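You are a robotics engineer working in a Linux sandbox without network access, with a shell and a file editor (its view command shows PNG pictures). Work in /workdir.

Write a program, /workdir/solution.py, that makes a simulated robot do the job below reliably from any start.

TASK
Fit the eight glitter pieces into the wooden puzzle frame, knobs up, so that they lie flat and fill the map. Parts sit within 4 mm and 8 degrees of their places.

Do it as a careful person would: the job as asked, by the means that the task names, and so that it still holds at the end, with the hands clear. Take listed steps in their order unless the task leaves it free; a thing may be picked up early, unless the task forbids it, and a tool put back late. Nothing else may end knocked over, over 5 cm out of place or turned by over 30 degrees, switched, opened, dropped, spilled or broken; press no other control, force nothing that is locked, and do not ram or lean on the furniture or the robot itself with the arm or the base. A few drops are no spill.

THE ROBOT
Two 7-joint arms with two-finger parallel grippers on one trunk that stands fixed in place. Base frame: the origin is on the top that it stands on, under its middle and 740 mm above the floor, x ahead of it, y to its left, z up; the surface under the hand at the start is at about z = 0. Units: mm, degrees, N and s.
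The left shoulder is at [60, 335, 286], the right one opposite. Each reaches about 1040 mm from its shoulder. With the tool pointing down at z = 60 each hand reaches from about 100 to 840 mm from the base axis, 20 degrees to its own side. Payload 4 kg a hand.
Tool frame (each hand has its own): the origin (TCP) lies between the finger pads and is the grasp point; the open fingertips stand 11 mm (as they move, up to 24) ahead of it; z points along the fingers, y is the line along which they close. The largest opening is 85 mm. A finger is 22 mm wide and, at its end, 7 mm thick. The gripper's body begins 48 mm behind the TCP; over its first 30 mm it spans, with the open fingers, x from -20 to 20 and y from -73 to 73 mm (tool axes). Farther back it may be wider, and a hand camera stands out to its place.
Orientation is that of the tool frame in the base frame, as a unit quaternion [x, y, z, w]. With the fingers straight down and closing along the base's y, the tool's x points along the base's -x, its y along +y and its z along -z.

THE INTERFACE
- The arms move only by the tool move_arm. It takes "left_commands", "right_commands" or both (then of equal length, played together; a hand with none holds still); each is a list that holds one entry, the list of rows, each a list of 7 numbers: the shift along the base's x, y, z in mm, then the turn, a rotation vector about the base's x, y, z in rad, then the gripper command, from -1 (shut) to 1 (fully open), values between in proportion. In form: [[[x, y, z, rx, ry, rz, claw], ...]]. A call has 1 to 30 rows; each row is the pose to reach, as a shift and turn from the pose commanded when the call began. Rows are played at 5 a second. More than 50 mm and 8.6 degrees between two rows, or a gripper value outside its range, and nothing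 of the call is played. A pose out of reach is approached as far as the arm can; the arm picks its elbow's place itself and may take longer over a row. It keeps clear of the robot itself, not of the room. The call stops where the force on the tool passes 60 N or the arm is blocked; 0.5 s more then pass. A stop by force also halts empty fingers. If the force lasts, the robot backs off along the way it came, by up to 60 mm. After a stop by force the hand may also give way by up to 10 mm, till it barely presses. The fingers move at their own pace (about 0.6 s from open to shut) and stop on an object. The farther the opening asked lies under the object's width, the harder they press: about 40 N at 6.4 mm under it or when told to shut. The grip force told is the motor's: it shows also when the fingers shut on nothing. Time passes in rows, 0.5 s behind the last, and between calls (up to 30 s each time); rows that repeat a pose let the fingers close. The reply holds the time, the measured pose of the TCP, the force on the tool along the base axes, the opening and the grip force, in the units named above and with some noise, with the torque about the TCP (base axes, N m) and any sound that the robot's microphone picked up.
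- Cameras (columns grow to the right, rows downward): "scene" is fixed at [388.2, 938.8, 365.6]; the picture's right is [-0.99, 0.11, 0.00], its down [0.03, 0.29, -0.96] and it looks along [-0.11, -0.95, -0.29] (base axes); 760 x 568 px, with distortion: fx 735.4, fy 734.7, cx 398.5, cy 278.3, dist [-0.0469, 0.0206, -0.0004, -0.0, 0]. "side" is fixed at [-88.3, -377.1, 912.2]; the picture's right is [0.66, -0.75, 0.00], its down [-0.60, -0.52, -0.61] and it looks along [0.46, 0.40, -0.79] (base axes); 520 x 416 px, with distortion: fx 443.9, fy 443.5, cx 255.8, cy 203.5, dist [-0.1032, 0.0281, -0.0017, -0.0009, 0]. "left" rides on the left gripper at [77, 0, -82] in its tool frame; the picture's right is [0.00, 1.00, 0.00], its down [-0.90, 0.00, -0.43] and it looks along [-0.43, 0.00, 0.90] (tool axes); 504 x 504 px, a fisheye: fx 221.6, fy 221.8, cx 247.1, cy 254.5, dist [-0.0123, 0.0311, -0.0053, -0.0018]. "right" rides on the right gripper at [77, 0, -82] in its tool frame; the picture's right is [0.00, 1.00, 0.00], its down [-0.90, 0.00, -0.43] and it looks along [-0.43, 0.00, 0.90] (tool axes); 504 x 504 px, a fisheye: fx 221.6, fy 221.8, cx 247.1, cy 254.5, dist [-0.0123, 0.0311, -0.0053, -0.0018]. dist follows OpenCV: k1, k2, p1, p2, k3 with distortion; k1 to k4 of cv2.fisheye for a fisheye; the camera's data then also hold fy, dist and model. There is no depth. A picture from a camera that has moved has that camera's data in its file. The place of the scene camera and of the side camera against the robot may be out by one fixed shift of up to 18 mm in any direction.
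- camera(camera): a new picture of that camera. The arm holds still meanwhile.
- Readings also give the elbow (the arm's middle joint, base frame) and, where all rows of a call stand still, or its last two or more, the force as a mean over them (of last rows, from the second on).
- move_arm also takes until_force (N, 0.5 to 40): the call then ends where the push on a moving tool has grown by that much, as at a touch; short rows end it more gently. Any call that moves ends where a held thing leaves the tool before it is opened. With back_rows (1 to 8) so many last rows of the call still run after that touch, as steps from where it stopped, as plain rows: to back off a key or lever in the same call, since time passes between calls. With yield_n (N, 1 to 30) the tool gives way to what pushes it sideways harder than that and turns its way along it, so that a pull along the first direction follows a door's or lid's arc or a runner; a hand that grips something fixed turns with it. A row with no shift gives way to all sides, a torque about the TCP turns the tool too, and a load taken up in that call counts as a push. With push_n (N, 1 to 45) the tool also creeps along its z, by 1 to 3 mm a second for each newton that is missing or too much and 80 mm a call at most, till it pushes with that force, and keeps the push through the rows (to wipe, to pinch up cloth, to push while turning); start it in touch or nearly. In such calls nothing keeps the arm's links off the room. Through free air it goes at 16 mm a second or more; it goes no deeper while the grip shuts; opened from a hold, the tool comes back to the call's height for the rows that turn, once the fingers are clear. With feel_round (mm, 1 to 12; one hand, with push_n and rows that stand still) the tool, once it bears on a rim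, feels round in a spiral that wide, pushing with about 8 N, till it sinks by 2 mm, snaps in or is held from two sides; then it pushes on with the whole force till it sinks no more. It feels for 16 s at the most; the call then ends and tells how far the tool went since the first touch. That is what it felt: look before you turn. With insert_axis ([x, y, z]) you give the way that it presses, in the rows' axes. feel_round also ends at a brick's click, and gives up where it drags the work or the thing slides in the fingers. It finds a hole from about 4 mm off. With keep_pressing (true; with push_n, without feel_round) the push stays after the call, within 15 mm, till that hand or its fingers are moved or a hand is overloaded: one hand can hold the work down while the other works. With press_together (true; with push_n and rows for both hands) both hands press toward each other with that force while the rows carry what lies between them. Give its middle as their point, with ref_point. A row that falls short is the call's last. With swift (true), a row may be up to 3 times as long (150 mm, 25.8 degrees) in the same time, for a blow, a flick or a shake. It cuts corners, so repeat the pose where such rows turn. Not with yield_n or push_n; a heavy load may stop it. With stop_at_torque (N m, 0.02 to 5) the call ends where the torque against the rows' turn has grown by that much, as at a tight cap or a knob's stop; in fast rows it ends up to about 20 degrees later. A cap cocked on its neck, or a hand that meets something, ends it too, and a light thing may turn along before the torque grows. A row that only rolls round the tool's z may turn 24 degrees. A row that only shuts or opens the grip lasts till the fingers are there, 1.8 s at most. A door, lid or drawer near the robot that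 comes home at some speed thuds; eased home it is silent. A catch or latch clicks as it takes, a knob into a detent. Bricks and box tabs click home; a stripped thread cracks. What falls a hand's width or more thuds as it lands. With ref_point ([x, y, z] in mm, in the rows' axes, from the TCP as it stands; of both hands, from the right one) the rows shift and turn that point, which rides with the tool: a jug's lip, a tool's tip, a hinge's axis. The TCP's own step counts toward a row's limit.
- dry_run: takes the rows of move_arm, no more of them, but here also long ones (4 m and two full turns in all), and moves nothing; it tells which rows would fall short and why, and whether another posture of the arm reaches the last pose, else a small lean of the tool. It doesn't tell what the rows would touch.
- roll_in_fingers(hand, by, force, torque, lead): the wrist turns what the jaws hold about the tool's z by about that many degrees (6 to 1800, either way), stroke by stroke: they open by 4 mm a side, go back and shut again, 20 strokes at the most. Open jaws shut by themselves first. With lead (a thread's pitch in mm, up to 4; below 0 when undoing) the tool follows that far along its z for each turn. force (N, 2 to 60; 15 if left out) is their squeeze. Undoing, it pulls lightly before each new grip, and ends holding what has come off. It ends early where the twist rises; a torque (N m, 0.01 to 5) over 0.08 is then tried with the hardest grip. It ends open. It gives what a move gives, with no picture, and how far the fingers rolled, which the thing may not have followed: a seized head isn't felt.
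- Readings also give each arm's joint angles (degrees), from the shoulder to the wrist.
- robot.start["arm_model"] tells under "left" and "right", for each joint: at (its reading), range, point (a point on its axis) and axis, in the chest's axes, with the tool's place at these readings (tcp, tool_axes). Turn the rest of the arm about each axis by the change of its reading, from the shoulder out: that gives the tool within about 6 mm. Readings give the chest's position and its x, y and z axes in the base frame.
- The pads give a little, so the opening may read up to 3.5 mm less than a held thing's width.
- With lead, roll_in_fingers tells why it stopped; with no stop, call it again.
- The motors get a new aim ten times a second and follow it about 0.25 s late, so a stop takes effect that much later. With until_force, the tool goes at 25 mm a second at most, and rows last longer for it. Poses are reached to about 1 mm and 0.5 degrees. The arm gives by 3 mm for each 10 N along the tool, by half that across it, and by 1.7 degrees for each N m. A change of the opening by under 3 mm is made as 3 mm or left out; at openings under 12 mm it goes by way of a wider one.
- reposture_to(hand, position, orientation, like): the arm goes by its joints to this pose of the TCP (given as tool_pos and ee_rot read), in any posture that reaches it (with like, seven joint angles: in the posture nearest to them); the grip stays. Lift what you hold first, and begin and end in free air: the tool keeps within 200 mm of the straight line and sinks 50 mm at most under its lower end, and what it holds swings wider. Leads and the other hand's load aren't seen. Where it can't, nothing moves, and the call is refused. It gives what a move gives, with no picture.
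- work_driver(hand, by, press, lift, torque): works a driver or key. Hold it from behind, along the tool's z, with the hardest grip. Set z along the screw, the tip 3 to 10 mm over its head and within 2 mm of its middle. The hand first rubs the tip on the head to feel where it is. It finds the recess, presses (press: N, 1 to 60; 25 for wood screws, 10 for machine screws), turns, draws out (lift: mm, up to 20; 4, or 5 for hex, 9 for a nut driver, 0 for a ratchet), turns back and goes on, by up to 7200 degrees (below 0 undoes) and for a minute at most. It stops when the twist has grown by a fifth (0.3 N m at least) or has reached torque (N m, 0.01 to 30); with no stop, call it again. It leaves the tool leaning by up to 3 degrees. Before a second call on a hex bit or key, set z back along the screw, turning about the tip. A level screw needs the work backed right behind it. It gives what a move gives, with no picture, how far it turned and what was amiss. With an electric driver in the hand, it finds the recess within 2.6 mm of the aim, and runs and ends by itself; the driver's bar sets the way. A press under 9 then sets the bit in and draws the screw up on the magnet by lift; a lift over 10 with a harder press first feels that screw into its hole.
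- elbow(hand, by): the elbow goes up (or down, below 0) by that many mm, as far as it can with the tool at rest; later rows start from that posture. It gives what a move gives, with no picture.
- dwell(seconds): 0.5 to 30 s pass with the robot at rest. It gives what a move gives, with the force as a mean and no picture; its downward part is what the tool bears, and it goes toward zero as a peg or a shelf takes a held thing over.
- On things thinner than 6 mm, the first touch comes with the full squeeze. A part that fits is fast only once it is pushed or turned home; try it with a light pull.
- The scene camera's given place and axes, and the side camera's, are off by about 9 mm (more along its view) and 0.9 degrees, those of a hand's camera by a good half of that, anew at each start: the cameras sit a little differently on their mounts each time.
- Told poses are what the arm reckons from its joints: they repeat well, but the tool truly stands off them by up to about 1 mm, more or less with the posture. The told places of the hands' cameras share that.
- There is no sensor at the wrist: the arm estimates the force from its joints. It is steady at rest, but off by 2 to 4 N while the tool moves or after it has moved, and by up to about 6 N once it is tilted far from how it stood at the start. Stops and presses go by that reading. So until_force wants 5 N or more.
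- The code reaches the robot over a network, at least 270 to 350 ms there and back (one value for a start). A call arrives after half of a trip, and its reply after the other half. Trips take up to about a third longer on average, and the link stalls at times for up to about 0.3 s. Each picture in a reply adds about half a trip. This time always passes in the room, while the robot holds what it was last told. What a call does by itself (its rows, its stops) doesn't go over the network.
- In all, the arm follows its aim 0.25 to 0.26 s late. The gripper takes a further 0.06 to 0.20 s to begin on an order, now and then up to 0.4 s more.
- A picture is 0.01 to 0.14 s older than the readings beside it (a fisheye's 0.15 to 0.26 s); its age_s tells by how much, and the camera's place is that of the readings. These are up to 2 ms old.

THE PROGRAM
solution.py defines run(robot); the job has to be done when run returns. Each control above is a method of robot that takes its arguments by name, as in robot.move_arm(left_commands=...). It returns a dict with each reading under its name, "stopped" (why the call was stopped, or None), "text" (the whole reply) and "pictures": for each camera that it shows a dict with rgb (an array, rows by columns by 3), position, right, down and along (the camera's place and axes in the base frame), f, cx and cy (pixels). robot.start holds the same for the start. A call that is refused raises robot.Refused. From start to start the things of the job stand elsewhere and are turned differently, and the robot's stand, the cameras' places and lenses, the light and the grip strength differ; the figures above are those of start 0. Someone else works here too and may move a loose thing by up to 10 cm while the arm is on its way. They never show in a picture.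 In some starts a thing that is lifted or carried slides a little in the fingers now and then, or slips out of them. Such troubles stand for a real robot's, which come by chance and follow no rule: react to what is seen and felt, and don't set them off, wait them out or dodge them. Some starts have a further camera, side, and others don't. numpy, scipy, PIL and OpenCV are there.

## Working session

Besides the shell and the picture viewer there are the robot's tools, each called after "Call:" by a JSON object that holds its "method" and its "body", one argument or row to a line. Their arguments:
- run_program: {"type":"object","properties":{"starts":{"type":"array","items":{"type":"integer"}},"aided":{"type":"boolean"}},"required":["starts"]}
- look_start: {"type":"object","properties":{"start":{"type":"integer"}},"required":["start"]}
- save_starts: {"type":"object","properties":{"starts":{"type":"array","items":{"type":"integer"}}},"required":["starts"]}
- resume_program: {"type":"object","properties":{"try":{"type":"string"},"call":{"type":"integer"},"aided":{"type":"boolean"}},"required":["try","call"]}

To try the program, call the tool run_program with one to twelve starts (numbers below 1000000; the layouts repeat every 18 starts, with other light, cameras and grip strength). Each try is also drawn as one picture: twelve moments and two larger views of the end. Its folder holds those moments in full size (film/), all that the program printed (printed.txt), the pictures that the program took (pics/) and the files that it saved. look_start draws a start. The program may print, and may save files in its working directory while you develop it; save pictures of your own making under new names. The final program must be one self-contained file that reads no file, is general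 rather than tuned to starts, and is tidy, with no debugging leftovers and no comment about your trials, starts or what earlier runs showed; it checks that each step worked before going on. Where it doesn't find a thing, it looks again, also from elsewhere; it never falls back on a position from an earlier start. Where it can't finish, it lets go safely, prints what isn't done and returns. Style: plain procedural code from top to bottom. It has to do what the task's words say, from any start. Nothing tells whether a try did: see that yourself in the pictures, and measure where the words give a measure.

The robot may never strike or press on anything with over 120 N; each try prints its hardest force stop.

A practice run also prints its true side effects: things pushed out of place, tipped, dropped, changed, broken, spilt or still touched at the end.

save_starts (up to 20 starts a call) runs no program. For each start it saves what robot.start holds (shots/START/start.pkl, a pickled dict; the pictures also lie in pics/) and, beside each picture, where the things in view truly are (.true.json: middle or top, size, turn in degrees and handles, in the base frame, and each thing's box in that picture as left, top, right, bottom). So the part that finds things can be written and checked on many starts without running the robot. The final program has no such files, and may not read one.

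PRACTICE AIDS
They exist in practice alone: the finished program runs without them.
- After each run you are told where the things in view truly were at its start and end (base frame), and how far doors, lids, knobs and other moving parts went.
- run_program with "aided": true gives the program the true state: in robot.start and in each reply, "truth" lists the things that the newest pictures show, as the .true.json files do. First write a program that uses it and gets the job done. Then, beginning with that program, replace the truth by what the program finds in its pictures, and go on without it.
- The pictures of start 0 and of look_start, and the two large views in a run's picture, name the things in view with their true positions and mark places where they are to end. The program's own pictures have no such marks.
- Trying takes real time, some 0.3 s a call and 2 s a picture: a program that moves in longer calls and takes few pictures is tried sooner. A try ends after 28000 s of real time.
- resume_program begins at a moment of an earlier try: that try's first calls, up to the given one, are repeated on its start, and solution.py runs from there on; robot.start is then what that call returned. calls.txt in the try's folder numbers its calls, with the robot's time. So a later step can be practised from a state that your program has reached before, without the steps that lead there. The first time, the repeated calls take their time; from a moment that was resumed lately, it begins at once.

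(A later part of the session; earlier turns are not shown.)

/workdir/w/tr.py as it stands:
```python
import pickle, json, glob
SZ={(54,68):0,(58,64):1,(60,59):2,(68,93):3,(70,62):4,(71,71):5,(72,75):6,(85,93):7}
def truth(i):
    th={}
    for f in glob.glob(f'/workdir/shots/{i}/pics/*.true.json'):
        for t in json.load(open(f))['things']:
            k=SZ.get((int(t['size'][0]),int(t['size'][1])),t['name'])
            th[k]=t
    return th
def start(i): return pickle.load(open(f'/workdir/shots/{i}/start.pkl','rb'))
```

View /workdir/runs/002_start7/pics/000_side.png

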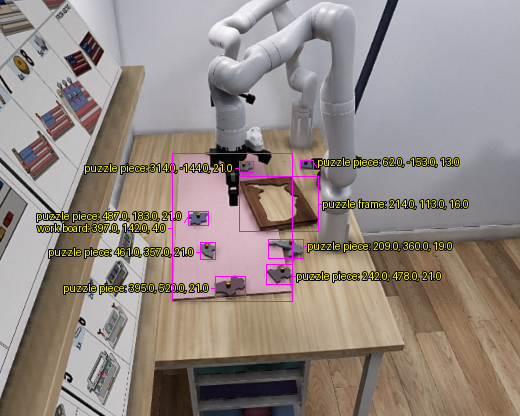

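View /workdir/runs/002_start7/pics/000_scene.png

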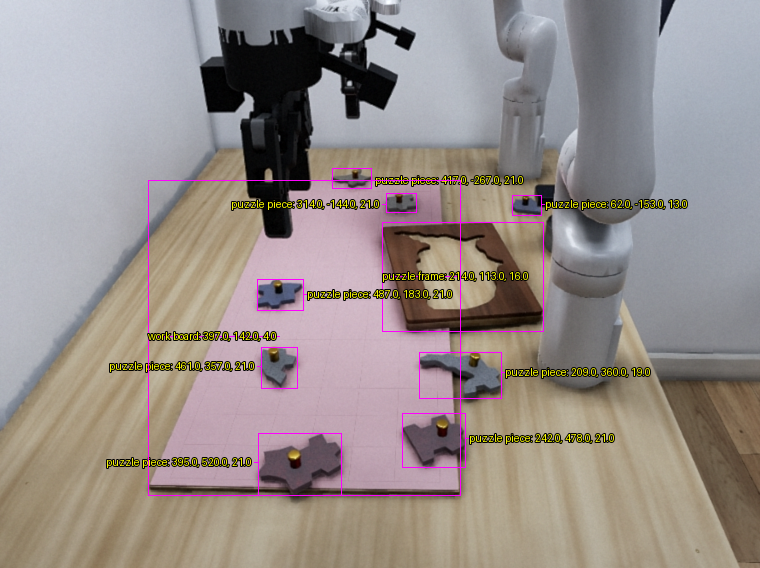

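```bash
cd /workdir; cat > solution.py <<'E'
import numpy as np, pickle, os, time
from scipy.spatial.transform import Rotation as Rot
R0=np.diag([-1.,1,-1])
S={}
def Rz(a): return Rot.from_euler('z',a,degrees=True).as_matrix()
def pose(h):
    r=S['r']; return np.array(r[h+'_tool_pos'],float), Rot.from_quat(r[h+'_ee_rot']).as_matrix()
def goto(robot,h,p,R,g=1.0,step=45):
    p0,Ra=pose(h)
    rv=Rot.from_matrix(R@Ra.T).as_rotvec(); d=np.array(p)-p0
    n=int(max(1,np.ceil(np.linalg.norm(d)/step),np.ceil(np.degrees(np.linalg.norm(rv))/8)))
    rows=[[*(d*k/n),*(rv*k/n),g] for k in range(1,n+1)]
    rows=[[float(x) for x in r] for r in rows]
    r=robot.move_arm(**{h+'_commands':[rows]}); S['r']=r
    p1,R1=pose(h)
    print(h,'t',r['time'],'err',np.round(p1-p,1),np.round(np.degrees(Rot.from_matrix(R1@R.T).as_rotvec()),2),r['stopped'],list(r.get('pictures',{})),r[h+'_joint angles'])
    return r
def run(robot):
    S['r']=robot.start
    print(os.getcwd(), os.listdir('.'), os.path.exists('/workdir/w/tr.py'), [a for a in dir(robot) if not a.startswith('_')])
    print(robot.start['truth'] if 'truth' in robot.start else None)
    h='left'
    r=goto(robot,h,[400,250,200],R0)
    print(r['text']); print([k for k in r])
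    r=robot.camera(camera=h); print(r['text']); print([k for k in r])
    d=robot.dry_run(left_commands=[[[0,0,0,0,0,-1.5,1],[0,0,0,0,0,-3,1]]]); print(d)
    d=robot.dry_run(left_commands=[[[0,0,0,0,0,1.5,1],[0,0,0,0,0,3,1]]]); print(d)
    log=[]
    for p in ([352,246,120],[352,246,70],[250,19,160],[250,19,100]):
        goto(robot,h,p,R0)
        r=robot.camera(camera=h); log.append(r)
    pickle.dump(log,open('log.pkl','wb'))
E
```

```text
(no output)
```

Call:
{"method": "run_program", "body": {
  "starts": [0],
  "aided": true
}}

```text
start 0: the program ran to its end; ended at 11 s after 12 calls; force stops 0; side effects: none; picture: runs/003_start0/film.png
truly, at the start (base frame, mm): puzzle frame middle [250.0, 19.0, 17.0], turned 10.0 degrees; puzzle piece middle [232.0, -313.0, 21.0], turned -85.0 degrees; puzzle piece middle [496.0, 51.0, 21.0], turned 18.0 degrees; puzzle piece middle [296.0, 387.0, 21.0], turned -8.0 degrees; puzzle piece middle [511.0, -74.0, 21.0], turned -151.0 degrees; puzzle piece middle [308.0, -190.0, 21.0], turned -117.0 degrees; puzzle piece middle [467.0, 405.0, 21.0], turned -94.0 degrees; puzzle piece middle [352.0, 246.0, 21.0], turned -61.0 degrees; puzzle piece middle [507.0, -297.0, 21.0], turned -177.0 degrees; work board middle [386.0, 37.0, 4.0], turned -93.0 degrees
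truly, at the end (base frame, mm): puzzle frame middle [250.0, 19.0, 17.0], turned 10.0 degrees; puzzle piece middle [232.0, -313.0, 21.0], turned -85.0 degrees; puzzle piece middle [496.0, 51.0, 21.0], turned 18.0 degrees; puzzle piece middle [296.0, 387.0, 21.0], turned -8.0 degrees; puzzle piece middle [511.0, -74.0, 21.0], turned -151.0 degrees; puzzle piece middle [308.0, -190.0, 21.0], turned -117.0 degrees; puzzle piece middle [467.0, 405.0, 21.0], turned -94.0 degrees; puzzle piece middle [352.0, 246.0, 21.0], turned -61.0 degrees; puzzle piece middle [507.0, -297.0, 21.0], turned -177.0 degrees; work board middle [386.0, 37.0, 4.0], turned -93.0 degrees
yaw': -117.0, 'tilt': 0, 'foot_top_z': [8.0, 34.0]}, {'name': 'puzzle piece', 'centre': [467.0, 405.0, 21.0], 'size': [68.0, 93.0, 26.0], 'yaw': -94.0, 'tilt': 0, 'foot_top_z': [8.0, 34.0]}, {'name': 'puzzle piece', 'centre': [352.0, 246.0, 21.0], 'size': [85.0, 93.0, 26.0], 'yaw': -61.0, 'tilt': 0, 'foot_top_z': [8.0, 34.0]}, {'name': 'puzzle piece', 'centre': [507.0, -297.0, 21.0], 'size': [72.0, 75.0, 26.0], 'yaw': -177.0, 'tilt': 0, 'foot_top_z': [8.0, 34.0]}, {'name': 'work board', 'centre': [386.0, 37.0, 4.0], 'size': [820.0, 340.0, 8.0], 'yaw': -93.0, 'tilt': 0, 'foot_top_z': [0.0, 8.0]}], 'pictures': {}}
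{'stopped': None, 'text': 'every row is in reach', 'every row is in reach': '', 'truth': [{'name': 'puzzle frame', 'centre': [250.0, 19.0, 17.0], 'size': [284.0, 204.0, 21.0], 'yaw': 10.0, 'tilt': 1, 'foot_top_z': [4.0, 30.0]}, {'name': 'puzzle piece', 'centre': [232.0, -313.0, 21.0], 'size': [60.0, 59.0, 26.0], 'yaw': -85.0, 'tilt': 0, 'foot_top_z': [8.0, 34.0]}, {'name': 'puzzle piece', 'centre': [496.0, 51.0, 21.0], 'size': [54.0, 68.0, 26.0], 'yaw': 18.0, 'tilt': 0, 'foot_top_z': [8.0, 34.0]}, {'name': 'puzzle piece', 'centre': [296.0, 387.0, 21.0], 'size': [58.0, 64.0, 26.0], 'yaw': -8.0, 'tilt': 0, 'foot_top_z': [8.0, 34.0]}, {'name': 'puzzle piece', 'centre': [511.0, -74.0, 21.0], 'size': [71.0, 71.0, 26.0], 'yaw': -151.0, 'tilt': 0, 'foot_top_z': [8.0, 34.0]}, {'name': 'puzzle piece', 'centre': [308.0, -190.0, 21.0], 'size': [70.0, 62.0, 26.0], 'yaw': -117.0, 'tilt': 0, 'foot_top_z': [8.0, 34.0]}, {'name': 'puzzle piece', 'centre': [467.0, 405.0, 21.0], 'size': [68.0, 93.0, 26.0], 'yaw': -94.0, 'tilt': 0, 'foot_top_z': [8.0, 34.0]}, {'name': 'puzzle piece', 'centre': [352.0, 246.0, 21.0], 'size': [85.0, 93.0, 26.0], 'yaw': -61.0, 'tilt': 0, 'foot_top_z': [8.0, 34.0]}, {'name': 'puzzle piece', 'centre': [507.0, -297.0, 21.0], 'size': [72.0, 75.0, 26.0], 'yaw': -177.0, 'tilt': 0, 'foot_top_z': [8.0, 34.0]}, {'name': 'work board', 'centre': [386.0, 37.0, 4.0], 'size': [820.0, 340.0, 8.0], 'yaw': -93.0, 'tilt': 0, 'foot_top_z': [0.0, 8.0]}], 'pictures': {}}
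left t 4.2 err [-0.4 -0.3 -0.5] [0. 0. 0.] None [] [-4.4, 19.4, -25.2, 127.4, 14.1, 35.7, 148.9]
left t 5.8 err [ 0.1  0.6 -0.5] [0. 0. 0.] None [] [0.3, 26.8, -20.0, 130.8, 21.0, 25.3, 142.6]
left t 8.4 err [ 0.2 -0.1  0.7] [ 0.   -0.11  0.  ] None [] [37.4, 21.2, -27.3, 113.6, 13.0, 48.1, 108.2]
left t 10.1 err [0.2 0.7 0.1] [0. 0. 0.] None [] [40.4, 28.0, -24.1, 118.2, 18.4, 37.4, 103.2]
```

```bash
cd /workdir/runs/003_start0; ls -R . | head -40; cut -c1-260 printed.txt; cat calls.txt | cut -c1-200
```

```text
.:
calls.txt
film
film.png
log.pkl
pics
printed.txt
solution.py

./film:
00_0s.png
01_0s.png
02_0s.png
03_6s.png
04_6s.png
05_6s.png
06_6s.png
07_6s.png
08_6s.png
09_11s.png
10_11s.png
11_11s.png

./pics:
000_left.json
000_left.png
000_right.json
000_right.png
000_scene.json
000_scene.png
000_side.json
000_side.png
002_left.json
002_left.png
006_left.json
006_left.png
009_left.json
009_left.png
011_left.json
011_left.png
/workdir/runs/003_start0 ['.link', 'solution.py', 'printed.txt', 'pics'] True ['Refused', 'start']
[{'name': 'puzzle frame', 'centre': [250.0, 19.0, 17.0], 'size': [284.0, 204.0, 21.0], 'yaw': 10.0, 'tilt': 1, 'foot_top_z': [4.0, 30.0]}, {'name': 'puzzle piece', 'centre': [232.0, -313.0, 21.0], 'size': [60.0, 59.0, 26.0], 'yaw': -85.0, 'tilt': 0, 'foot_top_
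left t 1.5 err [-0.4 -0.5  0.1] [0. 0. 0.] None [] [-8.9, 15.2, -27.0, 112.5, 8.4, 54.2, 157.7]
time: 1.5
left_tool_pos: [399.6, 249.5, 200.1]
left_ee_rot: [0.0, 1.0, 0.0, 0.0]
left_contact_force: [-1.0, -0.7, 1.3]
left_ft_torque: [-0.12, -0.14, -0.24]
left_width: 85.2
left_gripper_force: 0.1
left_joint angles: [-8.9, 15.2, -27.0, 112.5, 8.4, 54.2, 157.7]
left_elbow: [166.0, 352.9, 692.9]
right_tool_pos: [490.0, -235.4, 274.7]
right_ee_rot: [0.0, 1.0, 0.0, 0.001]
right_contact_force: [-0.2, 0.2, 0.2]
right_ft_torque: [-0.03, 0.01, 0.06]
right_width: 85.2
right_gripper_force: 0.0
right_joint angles: [-25.5, 31.7, -61.5, 87.2, 28.2, 77.9, 141.7]
right_elbow: [251.1, -430.9, 646.9]
left joints allow a turn about the tool's z of: [90.0, -360.0]
chest position: [-0.0, -0.2, 285.7]
chest axes: [[1.0, 0.0, 0.0], [0.0, 1.0, 0.0], [0.0, 0.0, 1.0]]
['stopped', 'text', 'time', 'left_tool_pos', 'left_ee_rot', 'left_contact_force', 'left_ft_torque', 'left_width', 'left_gripper_force', 'left_joint angles', 'left_elbow', 'right_tool_pos', 'right_ee_rot', 'right_contact_force', 'right_ft_torque', 'right_width'
taken
['stopped', 'text', 'taken', 'truth', 'pictures']
{'stopped': None, 'text': 'left hand would fall short: row 2 (row 2: joint 6, 7 at its end (1 is at the shoulder); short by 1.0 mm and 81.0 degrees; another posture of the arm reaches the last pose)', 'left hand would fall short': 'row 2 (row 2: joint 6, 7 at 
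{'stopped': None, 'text': 'every row is in reach', 'every row is in reach': '', 'truth': [{'name': 'puzzle frame', 'centre': [250.0, 19.0, 17.0], 'size': [284.0, 204.0, 21.0], 'yaw': 10.0, 'tilt': 1, 'foot_top_z': [4.0, 30.0]}, {'name': 'puzzle piece', 'centre
left t 4.2 err [-0.4 -0.3 -0.5] [0. 0. 0.] None [] [-4.4, 19.4, -25.2, 127.4, 14.1, 35.7, 148.9]
left t 5.8 err [ 0.1  0.6 -0.5] [0. 0. 0.] None [] [0.3, 26.8, -20.0, 130.8, 21.0, 25.3, 142.6]
left t 8.4 err [ 0.2 -0.1  0.7] [ 0.   -0.11  0.  ] None [] [37.4, 21.2, -27.3, 113.6, 13.0, 48.1, 108.2]
left t 10.1 err [0.2 0.7 0.1] [0. 0. 0.] None [] [40.4, 28.0, -24.1, 118.2, 18.4, 37.4, 103.2]
1 1.5 s move_arm
2 1.8 s camera
3 2.3 s dry_run
4 2.6 s dry_run
5 4.2 s move_arm
6 4.5 s camera
7 5.8 s move_arm
8 6.1 s camera
9 8.4 s move_arm
10 8.8 s camera
11 10.1 s move_arm
12 10.4 s camera
```

```bash
cd /workdir/runs/003_start0; python3 -c "
import pickle,cv2,numpy as np
L=pickle.load(open('log.pkl','rb'))
ims=[cv2.resize(r['pictures']['left']['rgb'][:,:,::-1],None,fx=1.5,fy=1.5,interpolation=cv2.INTER_CUBIC) for r in L]
cv2.imwrite('/workdir/w/a.png',np.vstack([np.hstack(ims[:2]),np.hstack(ims[2:])]))
print({k:v for k,v in L[0]['pictures']['left'].items() if k!='rgb'})
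"; grep -o "left hand would fall short[^']*'" printed.txt | head -2
```

```text
{'position': array([275.2, 246.7, 201.8]), 'right': array([-3.0e-04,  1.0e+00,  1.1e-03]), 'down': array([ 9.025e-01, -2.000e-04,  4.307e-01]), 'along': array([ 0.4307,  0.0011, -0.9025]), 'f': 221.6, 'cx': 247.1, 'cy': 254.5, 'fy': 221.8, 'dist': array([-0.0123,  0.0311, -0.0053, -0.0018]), 'model': 'fisheye', 'age_s': 0.199}
left hand would fall short: row 2 (row 2: joint 6, 7 at its end (1 is at the shoulder); short by 1.0 mm and 81.0 degrees; another posture of the arm reaches the last pose)'
left hand would fall short'
```

View /workdir/w/a.png

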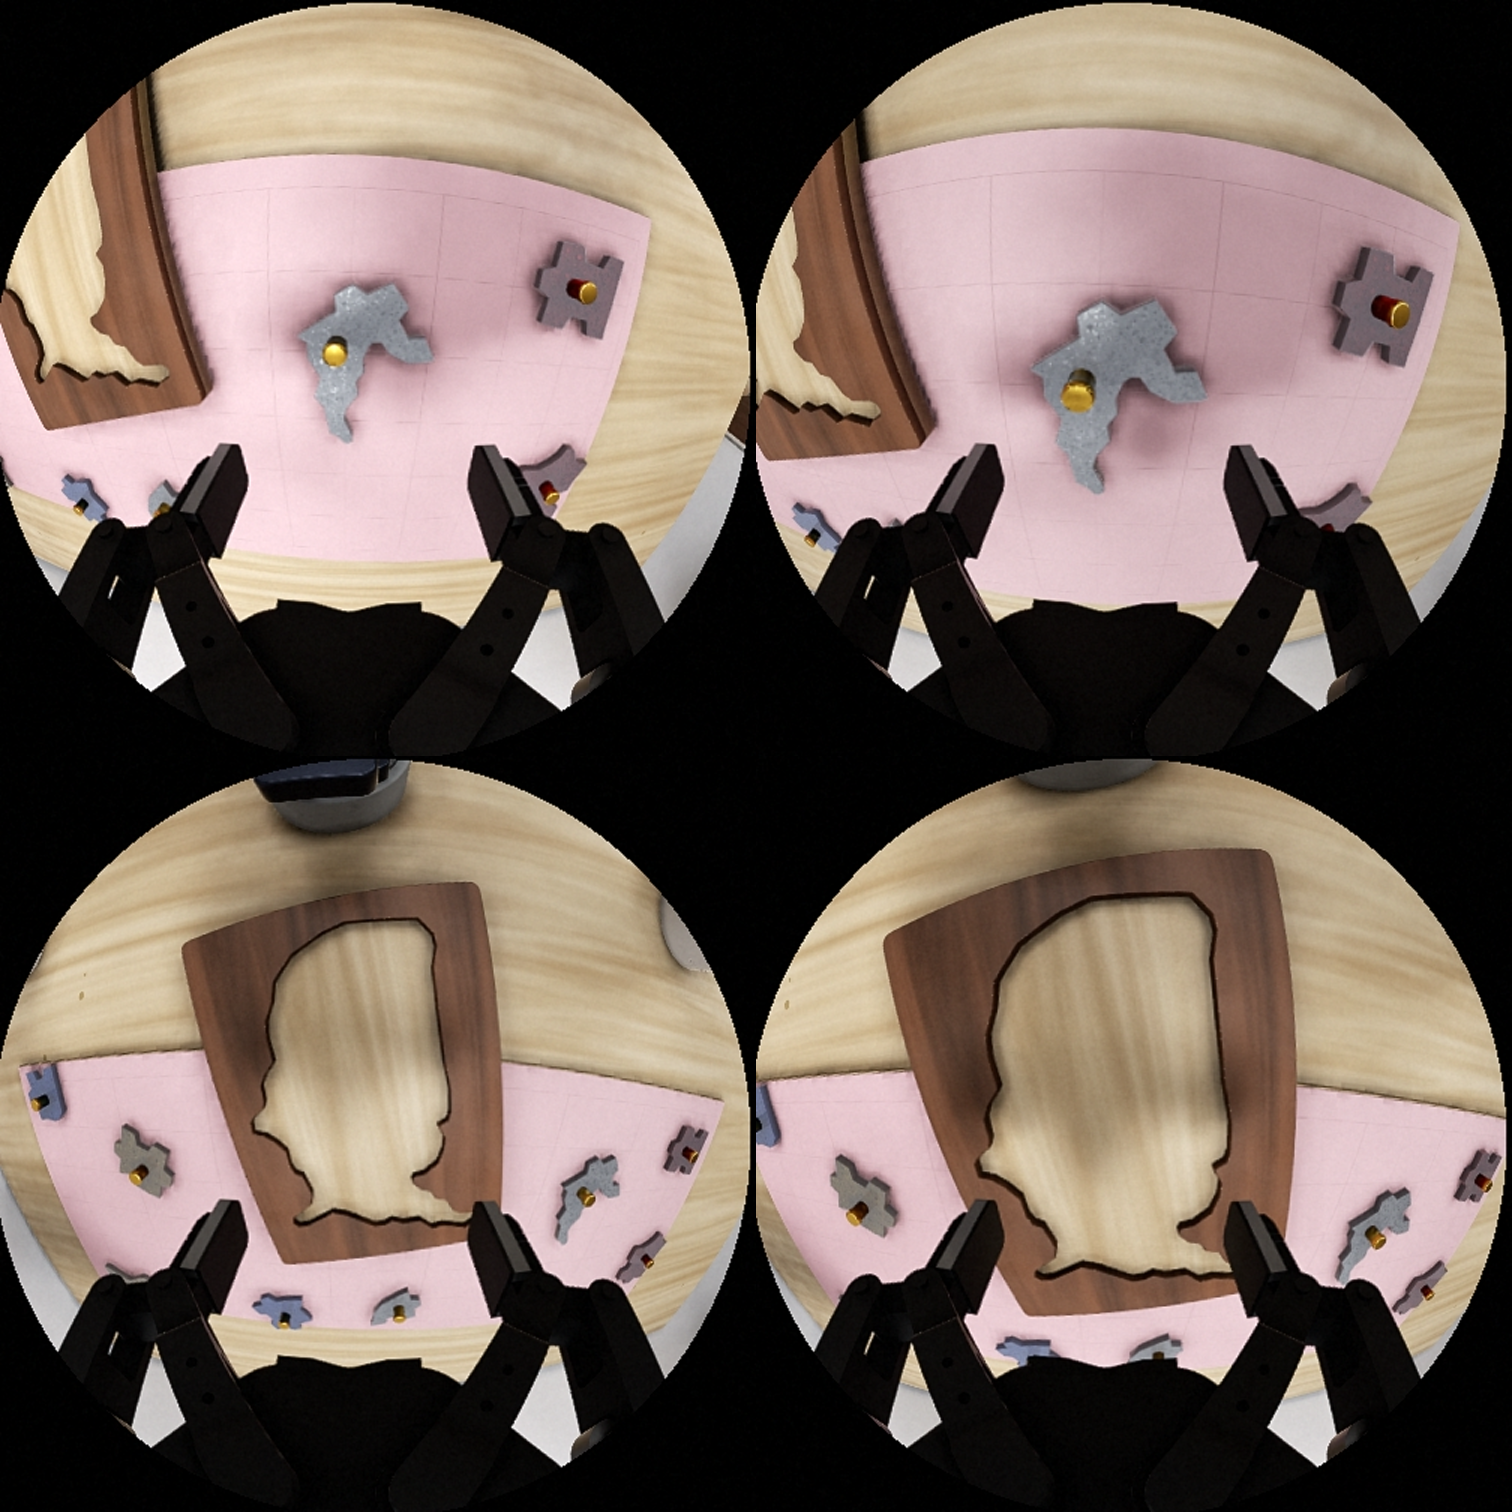

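```bash
cd /workdir; cat > solution.py <<'E'
import numpy as np, pickle, os, time
from scipy.spatial.transform import Rotation as Rot
R0=np.diag([-1.,1,-1])
S={'yaw':{'left':0,'right':0}}
def Rz(a): return Rot.from_euler('z',a,degrees=True).as_matrix()
def pose(h):
    r=S['r']; return np.array(r[h+'_tool_pos'],float), Rot.from_quat(r[h+'_ee_rot']).as_matrix()
def goto(robot,h,p,yaw,g=1.0,step=45):
    p0,Ra=pose(h)
    y0=np.degrees(np.arctan2(-Ra[1,0],-Ra[0,0])); y0+=360*np.round((S['yaw'][h]-y0)/360)
    d=np.array(p)-p0
    n=int(max(1,np.ceil(np.linalg.norm(d)/step),np.ceil(abs(yaw-y0)/8)))
    if n>20:
        goto(robot,h,p0+d/2,(yaw+y0)/2); return goto(robot,h,p,yaw)
    rows=[[*(d*k/n),*Rot.from_matrix(Rz(y0+(yaw-y0)*k/n)@R0@Ra.T).as_rotvec(),g] for k in range(1,n+1)]
    rows=[[float(x) for x in r] for r in rows+[rows[-1]]*2]
    r=robot.move_arm(**{h+'_commands':[rows]}); S['r']=r; S['yaw'][h]=yaw
    p1,R1=pose(h)
    print(h,'t',r['time'],'err',np.round(p1-p,1),np.round(np.degrees(Rot.from_matrix(R1@(Rz(yaw)@R0).T).as_rotvec()),2),r['stopped'],r[h+'_joint angles'],[v for k,v in r.items() if 'allow' in k])
    return r
def run(robot):
    S['r']=robot.start
    T=robot.start['truth']; log=[]
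    fr=[t for t in T if t['name']=='puzzle frame'][0]
    for h,sg in (('left',1),('right',-1)):
        home=pose(h)[0]
        ps=[t for t in T if t['name']=='puzzle piece' and (t['centre'][1]-fr['centre'][1]>0)==(h=='left')]
        yaws=[20,110,200,290]
        def shot(c,z,yaw,off,tag):
            p=np.array([c[0],c[1],z])+Rz(yaw)@[off,0,0]
            r=goto(robot,h,p,yaw); c=robot.camera(camera=h)
            log.append(dict(h=h,tag=tag,pos=pose(h)[0],R=pose(h)[1],pic=c['pictures'][h],j=r[h+'_joint angles']))
        for t in ps:
            for y in yaws: shot(t['centre'],62,sg*y,55,t)
            yaws=yaws[::-1]
        for y in yaws:
            shot(fr['centre'],150,sg*y,40,fr)
            shot(fr['centre'],62,sg*y,110,fr)
            shot(fr['centre'],62,sg*y,0,fr)
        goto(robot,h,[400,sg*400,250],S['yaw'][h])
    pickle.dump(log,open('log.pkl','wb'))
E
```

```text
(no output)
```

Call:
{"method": "run_program", "body": {
  "starts": [0,9],
  "aided": true
}}

```text
start 0: the program crashed; ended at 112 s after 67 calls; force stops 0; side effects: none; picture: runs/004_start0/film.png
truly, at the start (base frame, mm): puzzle frame middle [250.0, 19.0, 17.0], turned 10.0 degrees; puzzle piece middle [232.0, -313.0, 21.0], turned -85.0 degrees; puzzle piece middle [496.0, 51.0, 21.0], turned 18.0 degrees; puzzle piece middle [296.0, 387.0, 21.0], turned -8.0 degrees; puzzle piece middle [511.0, -74.0, 21.0], turned -151.0 degrees; puzzle piece middle [308.0, -190.0, 21.0], turned -117.0 degrees; puzzle piece middle [467.0, 405.0, 21.0], turned -94.0 degrees; puzzle piece middle [352.0, 246.0, 21.0], turned -61.0 degrees; puzzle piece middle [507.0, -297.0, 21.0], turned -177.0 degrees; work board middle [386.0, 37.0, 4.0], turned -93.0 degrees
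truly, at the end (base frame, mm): puzzle frame middle [250.0, 19.0, 17.0], turned 10.0 degrees; puzzle piece middle [232.0, -313.0, 21.0], turned -85.0 degrees; puzzle piece middle [496.0, 51.0, 21.0], turned 18.0 degrees; puzzle piece middle [296.0, 387.0, 21.0], turned -8.0 degrees; puzzle piece middle [511.0, -74.0, 21.0], turned -151.0 degrees; puzzle piece middle [308.0, -190.0, 21.0], turned -117.0 degrees; puzzle piece middle [467.0, 405.0, 21.0], turned -94.0 degrees; puzzle piece middle [352.0, 246.0, 21.0], turned -61.0 degrees; puzzle piece middle [507.0, -297.0, 21.0], turned -177.0 degrees; work board middle [386.0, 37.0, 4.0], turned -93.0 degrees
 something outside); the commanded pose is now the measured one [-39.5, 32.6, -55.1, 145.2, 61.5, 30.9, 83.6] [[270.0, -110.0]]
right t 108.4 err [ 46.4 -17.5   2.4] [-0.48  1.65 87.16] stopped in row 1 (right hand): the arm was blocked (upper arm on something outside); the commanded pose is now the measured one [-39.7, 32.7, -56.3, 145.2, 61.9, 32.0, 83.2] [[270.0, -120.0]]
right t 109.5 err [ 45.3 -18.8   3.3] [-1.22  2.08 87.33] stopped in row 1 (right hand): the arm was blocked (upper arm on something outside); the commanded pose is now the measured one [-39.6, 32.7, -57.5, 145.4, 62.5, 33.2, 82.1] [[0.0, 0.0]]
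right t 110.6 err [ 45.5 -19.5   4.3] [-2.14  2.53 87.61] stopped in row 1 (right hand): the arm was blocked (upper arm on something outside); the commanded pose is now the measured one [-39.6, 32.8, -58.9, 145.6, 63.3, 34.5, 80.8] [[0.0, 0.0]]
right t 111.7 err [ 45.7 -20.2   5.7] [-2.95  3.06 87.77] stopped in row 1 (right hand): the arm was blocked (upper arm on something outside); the commanded pose is now the measured one [-39.7, 32.7, -60.1, 145.6, 63.3, 35.8, 80.4] [[0.0, 0.0]]
Traceback (most recent call last):
  File "solution.py", line 34, in run
    for y in yaws: shot(t['centre'],62,sg*y,55,t)
                   ~~~~^^^^^^^^^^^^^^^^^^^^^^^^^^
  File "solution.py", line 31, in shot
    r=goto(robot,h,p,yaw); c=robot.camera(camera=h)
  File "solution.py", line 14, in goto
    goto(robot,h,p0+d/2,(yaw+y0)/2); return goto(robot,h,p,yaw)
                                            ~~~~^^^^^^^^^^^^^^^
  File "solution.py", line 14, in goto
    goto(robot,h,p0+d/2,(yaw+y0)/2); return goto(robot,h,p,yaw)
                                            ~~~~^^^^^^^^^^^^^^^
  File "solution.py", line 14, in goto
    goto(robot,h,p0+d/2,(yaw+y0)/2); return goto(robot,h,p,yaw)
                                            ~~~~^^^^^^^^^^^^^^^
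  File "solution.py", line 17, in goto
    r=robot.move_arm(**{h+'_commands':[rows]}); S['r']=r; S['yaw'][h]=yaw
Refused: row 1 steps farther than a row can; nothing moved

start 9: the program ran to its end; ended at 220 s after 122 calls; force stops 0; side effects: pressed on wallx- with the arm or base; picture: runs/004_start9/film.png
truly, at the start (base frame, mm): puzzle frame middle [335.0, -18.0, 19.0], turned -91.0 degrees; puzzle piece middle [317.0, -373.0, 21.0], turned -82.0 degrees; puzzle piece middle [517.0, 64.0, 21.0], turned 139.0 degrees; puzzle piece middle [268.0, 354.0, 21.0], turned -96.0 degrees; puzzle piece middle [505.0, -111.0, 21.0], turned 152.0 degrees; puzzle piece middle [206.0, -418.0, 21.0], turned 5.0 degrees; puzzle piece middle [380.0, 360.0, 21.0], turned -137.0 degrees; puzzle piece middle [262.0, 235.0, 21.0], turned 64.0 degrees; puzzle piece middle [451.0, -407.0, 21.0], turned 50.0 degrees; work board middle [378.0, -19.0, 4.0], turned -91.0 degrees
truly, at the end (base frame, mm): puzzle frame middle [335.0, -18.0, 19.0], turned -91.0 degrees; puzzle piece middle [317.0, -373.0, 21.0], turned -82.0 degrees; puzzle piece middle [498.0, 88.0, 21.0], turned 134.0 degrees; puzzle piece middle [268.0, 354.0, 21.0], turned -96.0 degrees; puzzle piece middle [505.0, -111.0, 21.0], turned 152.0 degrees; puzzle piece middle [206.0, -418.0, 21.0], turned 5.0 degrees; puzzle piece middle [380.0, 360.0, 21.0], turned -137.0 degrees; puzzle piece middle [262.0, 235.0, 21.0], turned 64.0 degrees; puzzle piece middle [451.0, -407.0, 21.0], turned 50.0 degrees
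ked (upper arm on something outside); the commanded pose is now the measured one [-65.7, 50.7, -86.1, 144.8, 68.4, 58.2, -44.5] [[170.0, -230.0]]
right t 168.2 err [-0.5  1.4 -1.1] [0.   0.   0.46] None [-35.7, 45.8, -49.4, 111.1, 48.4, 46.7, -150.6] [[130.0, -350.0]]
right t 172.5 err [-0.  -0.6  0.9] [ 0.19 -0.27 -0.15] None [-54.3, 53.0, -69.7, 123.2, 64.9, 55.5, -74.3] [[230.0, -260.0]]
right t 174.8 err [-23.3  51.8   2. ] [ -0.16  -0.41 -65.07] stopped in row 5 (right hand): the arm was blocked (upper arm on something outside); the commanded pose is now the measured one [-56.9, 56.4, -72.9, 120.9, 66.7, 60.4, -47.7] [[260.0, -230.0]]
right t 177.9 err [-84.5  14.3  10.1] [   0.41   -2.09 -146.09] stopped in row 3 (right hand): the arm was blocked (upper arm on something outside); the commanded pose is now the measured one [-56.1, 54.5, -72.1, 119.4, 65.5, 60.4, -37.4] [[270.0, -220.0]]
right t 183.6 err [-0.2  0.6 -0.4] [-0.21  0.15 -0.04] None [0.7, 65.7, -92.7, 101.1, 65.5, 88.0, 57.9] [[350.0, -120.0]]
right t 186.0 err [ 0.4 -0.9  0.3] [ 0.21 -0.15 -0.15] None [-4.0, 74.9, -85.7, 99.6, 75.9, 83.3, 65.7] [[350.0, -110.0]]
right t 188.4 err [-0.5  0.  -0.1] [ 0.21 -0.15 -0.15] None [5.5, 72.0, -85.2, 109.9, 74.7, 79.6, 46.7] [[350.0, -130.0]]
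right t 192.7 err [ 0.2  0.6 -0.4] [ 0.23 -0.12  0.46] None [-1.6, 52.0, -83.7, 111.3, 55.4, 72.1, -31.6] [[270.0, -220.0]]
right t 195.2 err [ 0.2 -0.4  0.3] [-0.26  0.38  0.05] None [-5.9, 56.5, -75.9, 127.6, 68.3, 60.2, -41.4] [[280.0, -230.0]]
right t 197.7 err [-0.7  0.1  0.3] [ 0.13 -0.19  0.05] None [7.3, 60.9, -72.6, 109.9, 66.4, 65.6, -37.5] [[260.0, -220.0]]
right t 201.9 err [ 0.6  0.1 -0.1] [ 0.23 -0.04 -0.39] None [13.1, 39.8, -63.3, 107.0, 41.4, 59.8, -114.0] [[170.0, -320.0]]
right t 204.4 err [-0.4 -0.2  0.1] [-0.23  0.04  0.08] None [29.0, 45.8, -52.9, 114.7, 51.5, 47.0, -132.3] [[140.0, -330.0]]
right t 206.9 err [ 0.7 -0.4  0.1] [-0.23  0.04  0.08] None [14.3, 48.5, -53.8, 109.6, 51.7, 50.5, -115.4] [[170.0, -310.0]]
right t 211.1 err [-0.6  0.7  0. ] [-0.03 -0.16 -0.04] None [35.2, 31.5, -22.9, 98.1, 15.0, 53.3, -174.1] [[70.0, -360.0]]
right t 213.5 err [ 0.4 -0.1  0. ] [-0.03 -0.16 -0.04] None [50.4, 44.2, -4.3, 89.5, 4.5, 46.4, -166.5] [[60.0, -360.0]]
right t 216.0 err [-0.5  0.   0.1] [-0.03 -0.16 -0.04] None [49.9, 34.6, 1.8, 111.4, -1.5, 34.0, -157.2] [[80.0, -360.0]]
right t 219.8 err [-0.3 -0.8  0.3] [0.08 0.48 0.05] None [1.2, 9.3, 15.3, 107.7, -2.7, 63.8, -94.8] [[80.0, -280.0]]
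```

```bash
cd /workdir/runs; cut -c1-210 004_start9/printed.txt | sed 's/the commanded pose is now the measured one//; s/stopped in row/SR/; s/ something outside//' | grep -v "^left" | head -30;  cut -c1-210 004_start9/printed.txt | grep ^left | awk 'NR%3==0' | cut -d' ' -f2- ; grep -n ^right 004_start0/printed.txt | head -4 | cut -c1-260
```

```text
right t 111.5 err [-0.6 -0.2 -0.1] [ 0.02  0.11 -0.04] None [-42.2, 34.6, -41.9, 128.7, 45.0, 32.5, 125.5] [[360.0, -80.0]]
right t 115.8 err [ 0.9 -0.2  0.3] [-0.23  0.12  0.05] None [-34.8, 24.5, -16.8, 139.4, 23.0, 18.4, 67.7] [[350.0, -160.0]]
right t 121.9 err [  9.  -20.2   2.3] [-0.61 -0.13 23.67] SR 10 (right hand): the arm was blocked (upper arm on);  [-61.3, 50.6, -79.6, 14
right t 126.8 err [ 0.2 -0.2 -0.1] [-0.07  0.09 -0.11] None [-34.2, 34.5, -48.8, 135.2, 53.3, 32.1, -167.9] [[140.0, -360.0]]
right t 130.2 err [-0.   0.3 -0.2] [ 0.23 -0.12 -0.11] None [14.6, 49.3, -27.4, 85.2, 26.2, 51.7, -160.2] [[80.0, -360.0]]
right t 134.4 err [-0.  -0.3  0.1] [ 0.19 -0.27 -0.04] None [1.4, 49.3, -48.5, 101.5, 46.8, 51.4, -91.2] [[180.0, -290.0]]
right t 138.8 err [-0.3  0.3  0.1] [-0.12 -0.23  0.05] None [-16.0, 60.4, -67.9, 101.6, 62.9, 65.1, -3.6] [[280.0, -190.0]]
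right t 143.0 err [ 0.3 -0.1 -0.5] [-0.07  0.25  0.08] None [-11.7, 72.8, -78.4, 84.2, 71.3, 80.8, 90.9] [[360.0, -80.0]]
right t 146.9 err [93.3 98.   0.8] [-0.44 -0.5   1.  ] SR 9 (right hand): the arm was blocked (upper arm on);  [-50.5, 60.4, -82.3, 132.9,
right t 149.2 err [132.1 110.9  -0.7] [ 7.000e-02 -1.000e-01  7.425e+01] SR 4 (right hand): the arm was blocked (upper arm on);  [-56.2, 5
right t 152.2 err [36.7  6.   2.6] [-0.88 -0.12 35.74] SR 8 (right hand): the arm was blocked (upper arm on);  [-61.0, 53.5, -82.5, 145.4,
right t 154.3 err [122.8  20.2   8.8] [ -2.57   1.99 116.71] SR 2 (right hand): the arm was blocked (upper arm on);  [-61.1, 50.8, -82.4, 
right t 156.9 err [18.3 -5.9  5.2] [-0.48  0.27 72.97] SR 6 (right hand): the arm was blocked (upper arm on);  [-64.3, 51.3, -83.2, 145.1,
right t 158.2 err [ 24.7 -10.9   9.5] [-2.18  0.68 84.91] SR 2 (right hand): the arm was blocked (upper arm on);  [-64.4, 51.4, -85.2, 145
right t 159.4 err [24.5 -4.2  7.1] [-1.23  0.25 83.46] SR 2 (right hand): the arm was blocked;  [-64.3, 51.2, -84.8, 144.7, 69.6, 57.3, -12.6] [[210.0, -210
right t 161.2 err [17.8 -5.2  7. ] [-1.200e-01  3.000e-02  6.307e+01] SR 5 (right hand): the arm was blocked (upper arm on);  [-65.6, 50.7
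right t 162.7 err [ 43.8 -17.5  18.5] [ -1.18   1.69 137.06] SR 3 (right hand): the arm was blocked (upper arm on);  [-65.7, 50.7, -86.1, 
right t 168.2 err [-0.5  1.4 -1.1] [0.   0.   0.46] None [-35.7, 45.8, -49.4, 111.1, 48.4, 46.7, -150.6] [[130.0, -350.0]]
right t 172.5 err [-0.  -0.6  0.9] [ 0.19 -0.27 -0.15] None [-54.3, 53.0, -69.7, 123.2, 64.9, 55.5, -74.3] [[230.0, -260.0]]
right t 174.8 err [-23.3  51.8   2. ] [ -0.16  -0.41 -65.07] SR 5 (right hand): the arm was blocked (upper arm on);  [-56.9, 56.4, -72.9, 
right t 177.9 err [-84.5  14.3  10.1] [   0.41   -2.09 -146.09] SR 3 (right hand): the arm was blocked (upper arm on);  [-56.1, 54.5, -72.
right t 183.6 err [-0.2  0.6 -0.4] [-0.21  0.15 -0.04] None [0.7, 65.7, -92.7, 101.1, 65.5, 88.0, 57.9] [[350.0, -120.0]]
right t 186.0 err [ 0.4 -0.9  0.3] [ 0.21 -0.15 -0.15] None [-4.0, 74.9, -85.7, 99.6, 75.9, 83.3, 65.7] [[350.0, -110.0]]
right t 188.4 err [-0.5  0.  -0.1] [ 0.21 -0.15 -0.15] None [5.5, 72.0, -85.2, 109.9, 74.7, 79.6, 46.7] [[350.0, -130.0]]
right t 192.7 err [ 0.2  0.6 -0.4] [ 0.23 -0.12  0.46] None [-1.6, 52.0, -83.7, 111.3, 55.4, 72.1, -31.6] [[270.0, -220.0]]
right t 195.2 err [ 0.2 -0.4  0.3] [-0.26  0.38  0.05] None [-5.9, 56.5, -75.9, 127.6, 68.3, 60.2, -41.4] [[280.0, -230.0]]
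right t 197.7 err [-0.7  0.1  0.3] [ 0.13 -0.19  0.05] None [7.3, 60.9, -72.6, 109.9, 66.4, 65.6, -37.5] [[260.0, -220.0]]
right t 201.9 err [ 0.6  0.1 -0.1] [ 0.23 -0.04 -0.39] None [13.1, 39.8, -63.3, 107.0, 41.4, 59.8, -114.0] [[170.0, -320.0]]
right t 204.4 err [-0.4 -0.2  0.1] [-0.23  0.04  0.08] None [29.0, 45.8, -52.9, 114.7, 51.5, 47.0, -132.3] [[140.0, -330.0]]
right t 206.9 err [ 0.7 -0.4  0.1] [-0.23  0.04  0.08] None [14.3, 48.5, -53.8, 109.6, 51.7, 50.5, -115.4] [[170.0, -310.0]]
t 10.8 err [0.4 0.2 0. ] [-0.04  0.23 -0.08] None [50.4, 43.3, 25.1, 95.6, -23.8, 46.5, -34.6] [[280.0, -170.0]]
t 23.5 err [ 59.2 -26.    1.4] [ 0.18  0.4  71.38] None [-42.4, 42.4, -69.9, 144.9, 69.0, 42.5, -175.5] [[360.0, -20.0]]
t 31.7 err [0.2 0.2 0.6] [0.04 0.11 0.19] None [-52.5, 75.4, -99.4, 141.4, 73.5, 84.4, -45.9] [[230.0, -310.0]]
t 42.8 err [-0.2  0.4 -0.1] [ 0.22 -0.29 -0.05] None [-62.8, 77.7, -96.2, 129.1, 76.9, 87.0, 3.4] [[180.0, -330.0]]
t 54.1 err [-0.4  0.4 -0.1] [-0.12  0.23 -0.05] None [14.2, 26.3, -24.2, 137.8, 30.1, 20.7, -174.6] [[360.0, -110.0]]
t 64.8 err [-0.6  0.1  0.8] [-0.05  0.16 -0.16] None [-24.3, 74.3, -98.3, 141.6, 73.7, 82.7, -60.0] [[250.0, -290.0]]
t 74.6 err [ 0.1  0.3 -0.9] [ 0.13 -0.09  0.04] None [1.7, 82.6, -93.9, 94.6, 82.3, 93.4, 63.2] [[110.0, -350.0]]
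t 83.8 err [-0.5  0.2 -0.2] [0.07 0.09 0.04] None [-1.3, 69.9, -87.4, 123.6, 74.3, 77.1, -50.0] [[230.0, -270.0]]
t 92.9 err [-0.   0.6  0.1] [0.   0.   0.04] None [25.8, 59.2, -69.6, 108.5, 64.1, 63.5, -142.5] [[330.0, -140.0]]
t 102.2 err [-0.5  0.2  0. ] [ 0.    0.   -0.05] None [51.7, 47.3, -6.2, 82.8, 5.8, 50.3, -169.6] [[360.0, -50.0]]
30:right t 102.3 err [-0.5  0.3  0.7] [-0.09  0.13 -0.04] None [-29.5, 26.5, -37.5, 144.6, 49.6, 21.0, 107.4] [[320.0, -100.0]]
31:right t 105.4 err [71.2 34.   2.4] [-3.500e-01  6.000e-02  9.055e+01] stopped in row 1 (right hand): the arm was blocked (upper arm on something outside); the commanded pose is now the measured one [-38.0, 30.7, -50.8, 144.4, 59.7, 27.7, 95.6] [[320.0, -100
32:right t 107.3 err [ 40.5 -16.9   0.6] [ 0.14  1.32 82.43] stopped in row 2 (right hand): the arm was blocked (upper arm on something outside); the commanded pose is now the measured one [-39.5, 32.6, -55.1, 145.2, 61.5, 30.9, 83.6] [[270.0, -110.0]]
33:right t 108.4 err [ 46.4 -17.5   2.4] [-0.48  1.65 87.16] stopped in row 1 (right hand): the arm was blocked (upper arm on something outside); the commanded pose is now the measured one [-39.7, 32.7, -56.3, 145.2, 61.9, 32.0, 83.2] [[270.0, -120.0]]
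```

View /workdir/runs/004_start9/film.png

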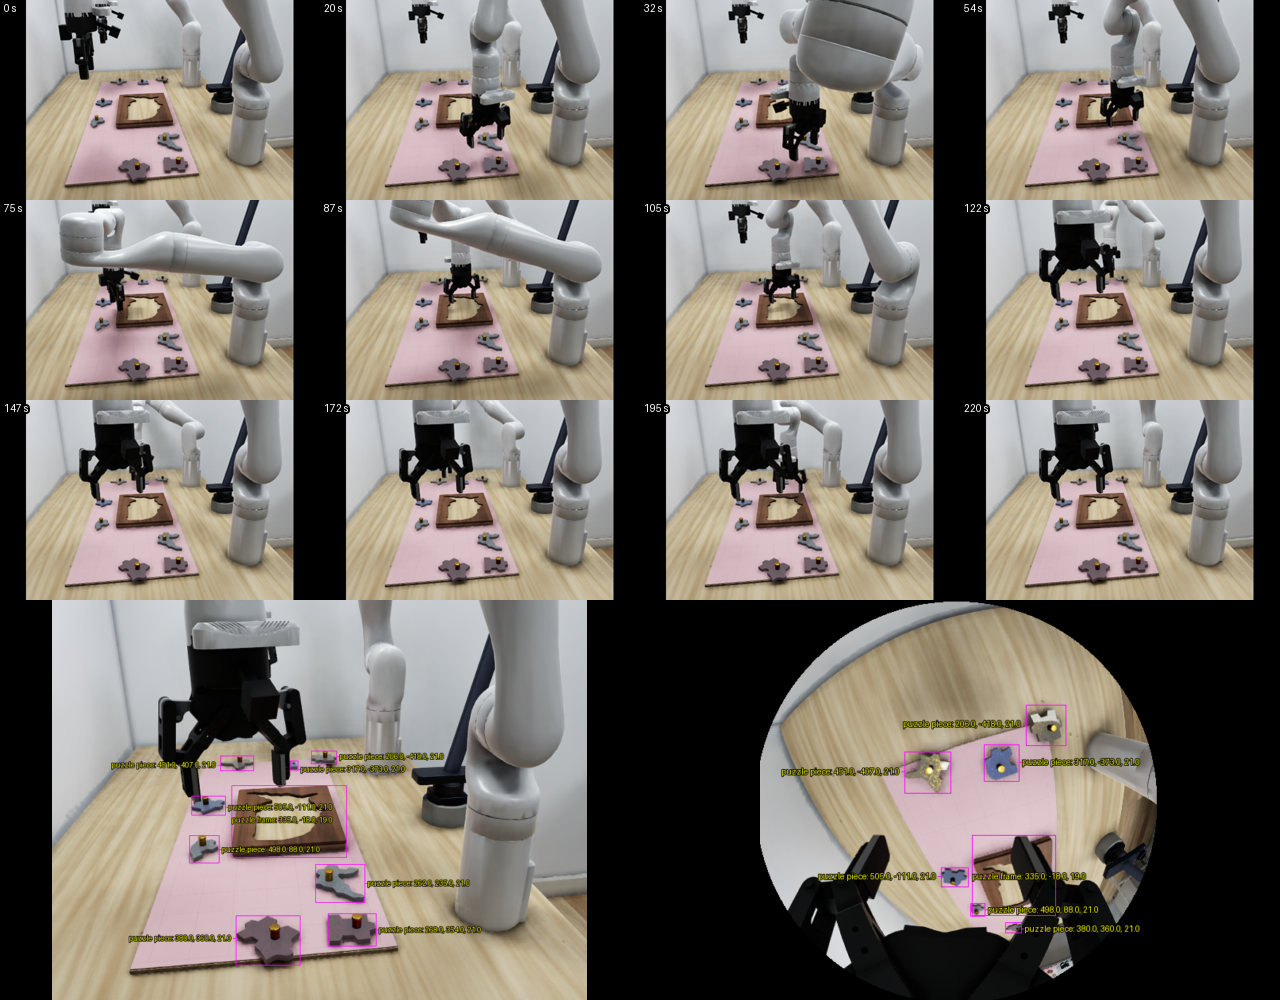

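```bash
cd /workdir/w; cat > kin.py <<'E'
import numpy as np
from scipy.spatial.transform import Rotation as Rot
def fk(m,q,chest=np.array([0,0,285.8])):
    R=np.eye(3); t=np.zeros(3); pts=[];axs=[]
    for a,p,d in zip(np.array(m['axis']),np.array(m['point']),np.radians(np.array(q)-m['at'])):
        pts.append(R@p+t+chest); axs.append(R@a)
        Q=Rot.from_rotvec(a/np.linalg.norm(a)*d).as_matrix()
        t=t+R@(p-Q@p); R=R@Q
    return R@m['tcp']+t+chest, R@np.array(m['tool_axes']).T, np.array(pts), np.array(axs)
def proj(p,X):
    d=np.asarray(X,float)-p['position']; x=d@p['right']; y=d@p['down']; z=d@p['along']
    if p['model']=='fisheye':
        r=np.hypot(x,y)+1e-9; th=np.arctan2(r,z); k=p['dist']; t2=th*th
        s=th*(1+t2*(k[0]+t2*(k[1]+t2*(k[2]+t2*k[3]))))/r
        return np.stack([p['f']*x*s+p['cx'],p['fy']*y*s+p['cy']],-1)
    x=x/z;y=y/z;r2=x*x+y*y;k=p['dist'];s=1+r2*(k[0]+r2*(k[1]+r2*k[4]))
    return np.stack([p['f']*(x*s+2*k[2]*x*y+k[3]*(r2+2*x*x))+p['cx'],p['fy']*(y*s+k[2]*(r2+2*y*y)+2*k[3]*x*y)+p['cy']],-1)
E
python3 -c "
from kin import *; from tr import *; import cv2
np.set_printoptions(precision=0,suppress=True)
for i,q in ((0,[-38.0, 30.7, -50.8, 144.4, 59.7, 27.7, 95.6]),(0,[-39.7, 32.7, -60.1, 145.6, 63.3, 35.8, 80.4]),(9,[-65.7, 50.7, -86.1, 144.8, 68.4, 58.2, -44.5]),(9,[-56.9, 56.4, -72.9, 120.9, 66.7, 60.4, -47.7])):
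    m=start(i)['arm_model']['right']; p,R,P,A=fk(m,q); print(i,p,P[3],P[5])
for h in ('left','right'):
    m=start(0)['arm_model'][h]; p,R,P,A=fk(m,[0]*7); print(h,p,R.round(2).tolist(),P.tolist().__class__,np.round(P,1).tolist(),np.round(A,2).tolist())
ims=[]
for i in range(18):
    s=start(i); p=s['pictures']['right']
    X,Y=np.meshgrid(np.arange(-100,900,4.),np.arange(-900,100,4.),indexing='ij')
    uv=proj(p,np.stack([X,Y,0*X],-1)).astype(np.float32)
    im=cv2.remap(p['rgb'][:,:,::-1],uv[...,0],uv[...,1],cv2.INTER_LINEAR)
    for y in (-500,-600,-700,-800): im[::3,(y+900)//4]=(0,0,255)
    for x in (600,700,800): im[(x+100)//4,::3]=(255,0,0)
    cv2.putText(im,'%d b%d,%d'%(i,*truth(i)['work board']['centre'][:2]),(5,20),0,.6,(0,255,0),2); ims.append(im)
cv2.imwrite('a.png',np.vstack([np.hstack(ims[6*r:6*r+6]) for r in range(3)]))
"
```

```text
0 [ 284. -331.   64.] [ 221. -466.  650.] [ 283. -329.  374.]
0 [ 271. -333.   71.] [ 226. -479.  643.] [ 272. -313.  380.]
9 [ 269. -384.   81.] [ 182. -628.  557.] [ 267. -375.  390.]
9 [ 409. -407.   64.] [ 241. -626.  524.] [ 407. -405.  373.]
left [  60.  329. 1331.] [[-1.0, -0.0, 0.0], [0.0, -1.0, 0.0], [0.0, 0.0, 1.0]] <class 'list'> [[60.0, 330.0, 157.5], [60.0, 335.4, 285.8], [60.0, 341.8, 496.2], [60.0, 335.4, 706.6], [60.1, 329.0, 915.1], [60.0, 328.9, 1021.1], [60.1, 328.7, 1188.5]] [[0.0, 0.0, -1.0], [0.0, 1.0, 0.0], [0.0, 0.0, 1.0], [0.0, 1.0, -0.0], [-0.0, 0.0, 1.0], [0.0, 1.0, -0.0], [0.0, 0.0, 1.0]]
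right [  60. -329. 1331.] [[-1.0, -0.0, -0.0], [0.0, -1.0, -0.0], [-0.0, -0.0, 1.0]] <class 'list'> [[60.0, -330.0, 157.5], [60.0, -335.4, 285.8], [59.9, -341.8, 496.2], [59.9, -335.4, 706.6], [59.9, -329.0, 915.1], [59.9, -328.8, 1021.0], [59.9, -328.7, 1188.5]] [[0.0, 0.0, 1.0], [0.0, 1.0, 0.0], [0.0, 0.0, -1.0], [0.0, 1.0, 0.0], [0.0, 0.0, -1.0], [0.0, 1.0, 0.0], [0.0, 0.0, -1.0]]
```

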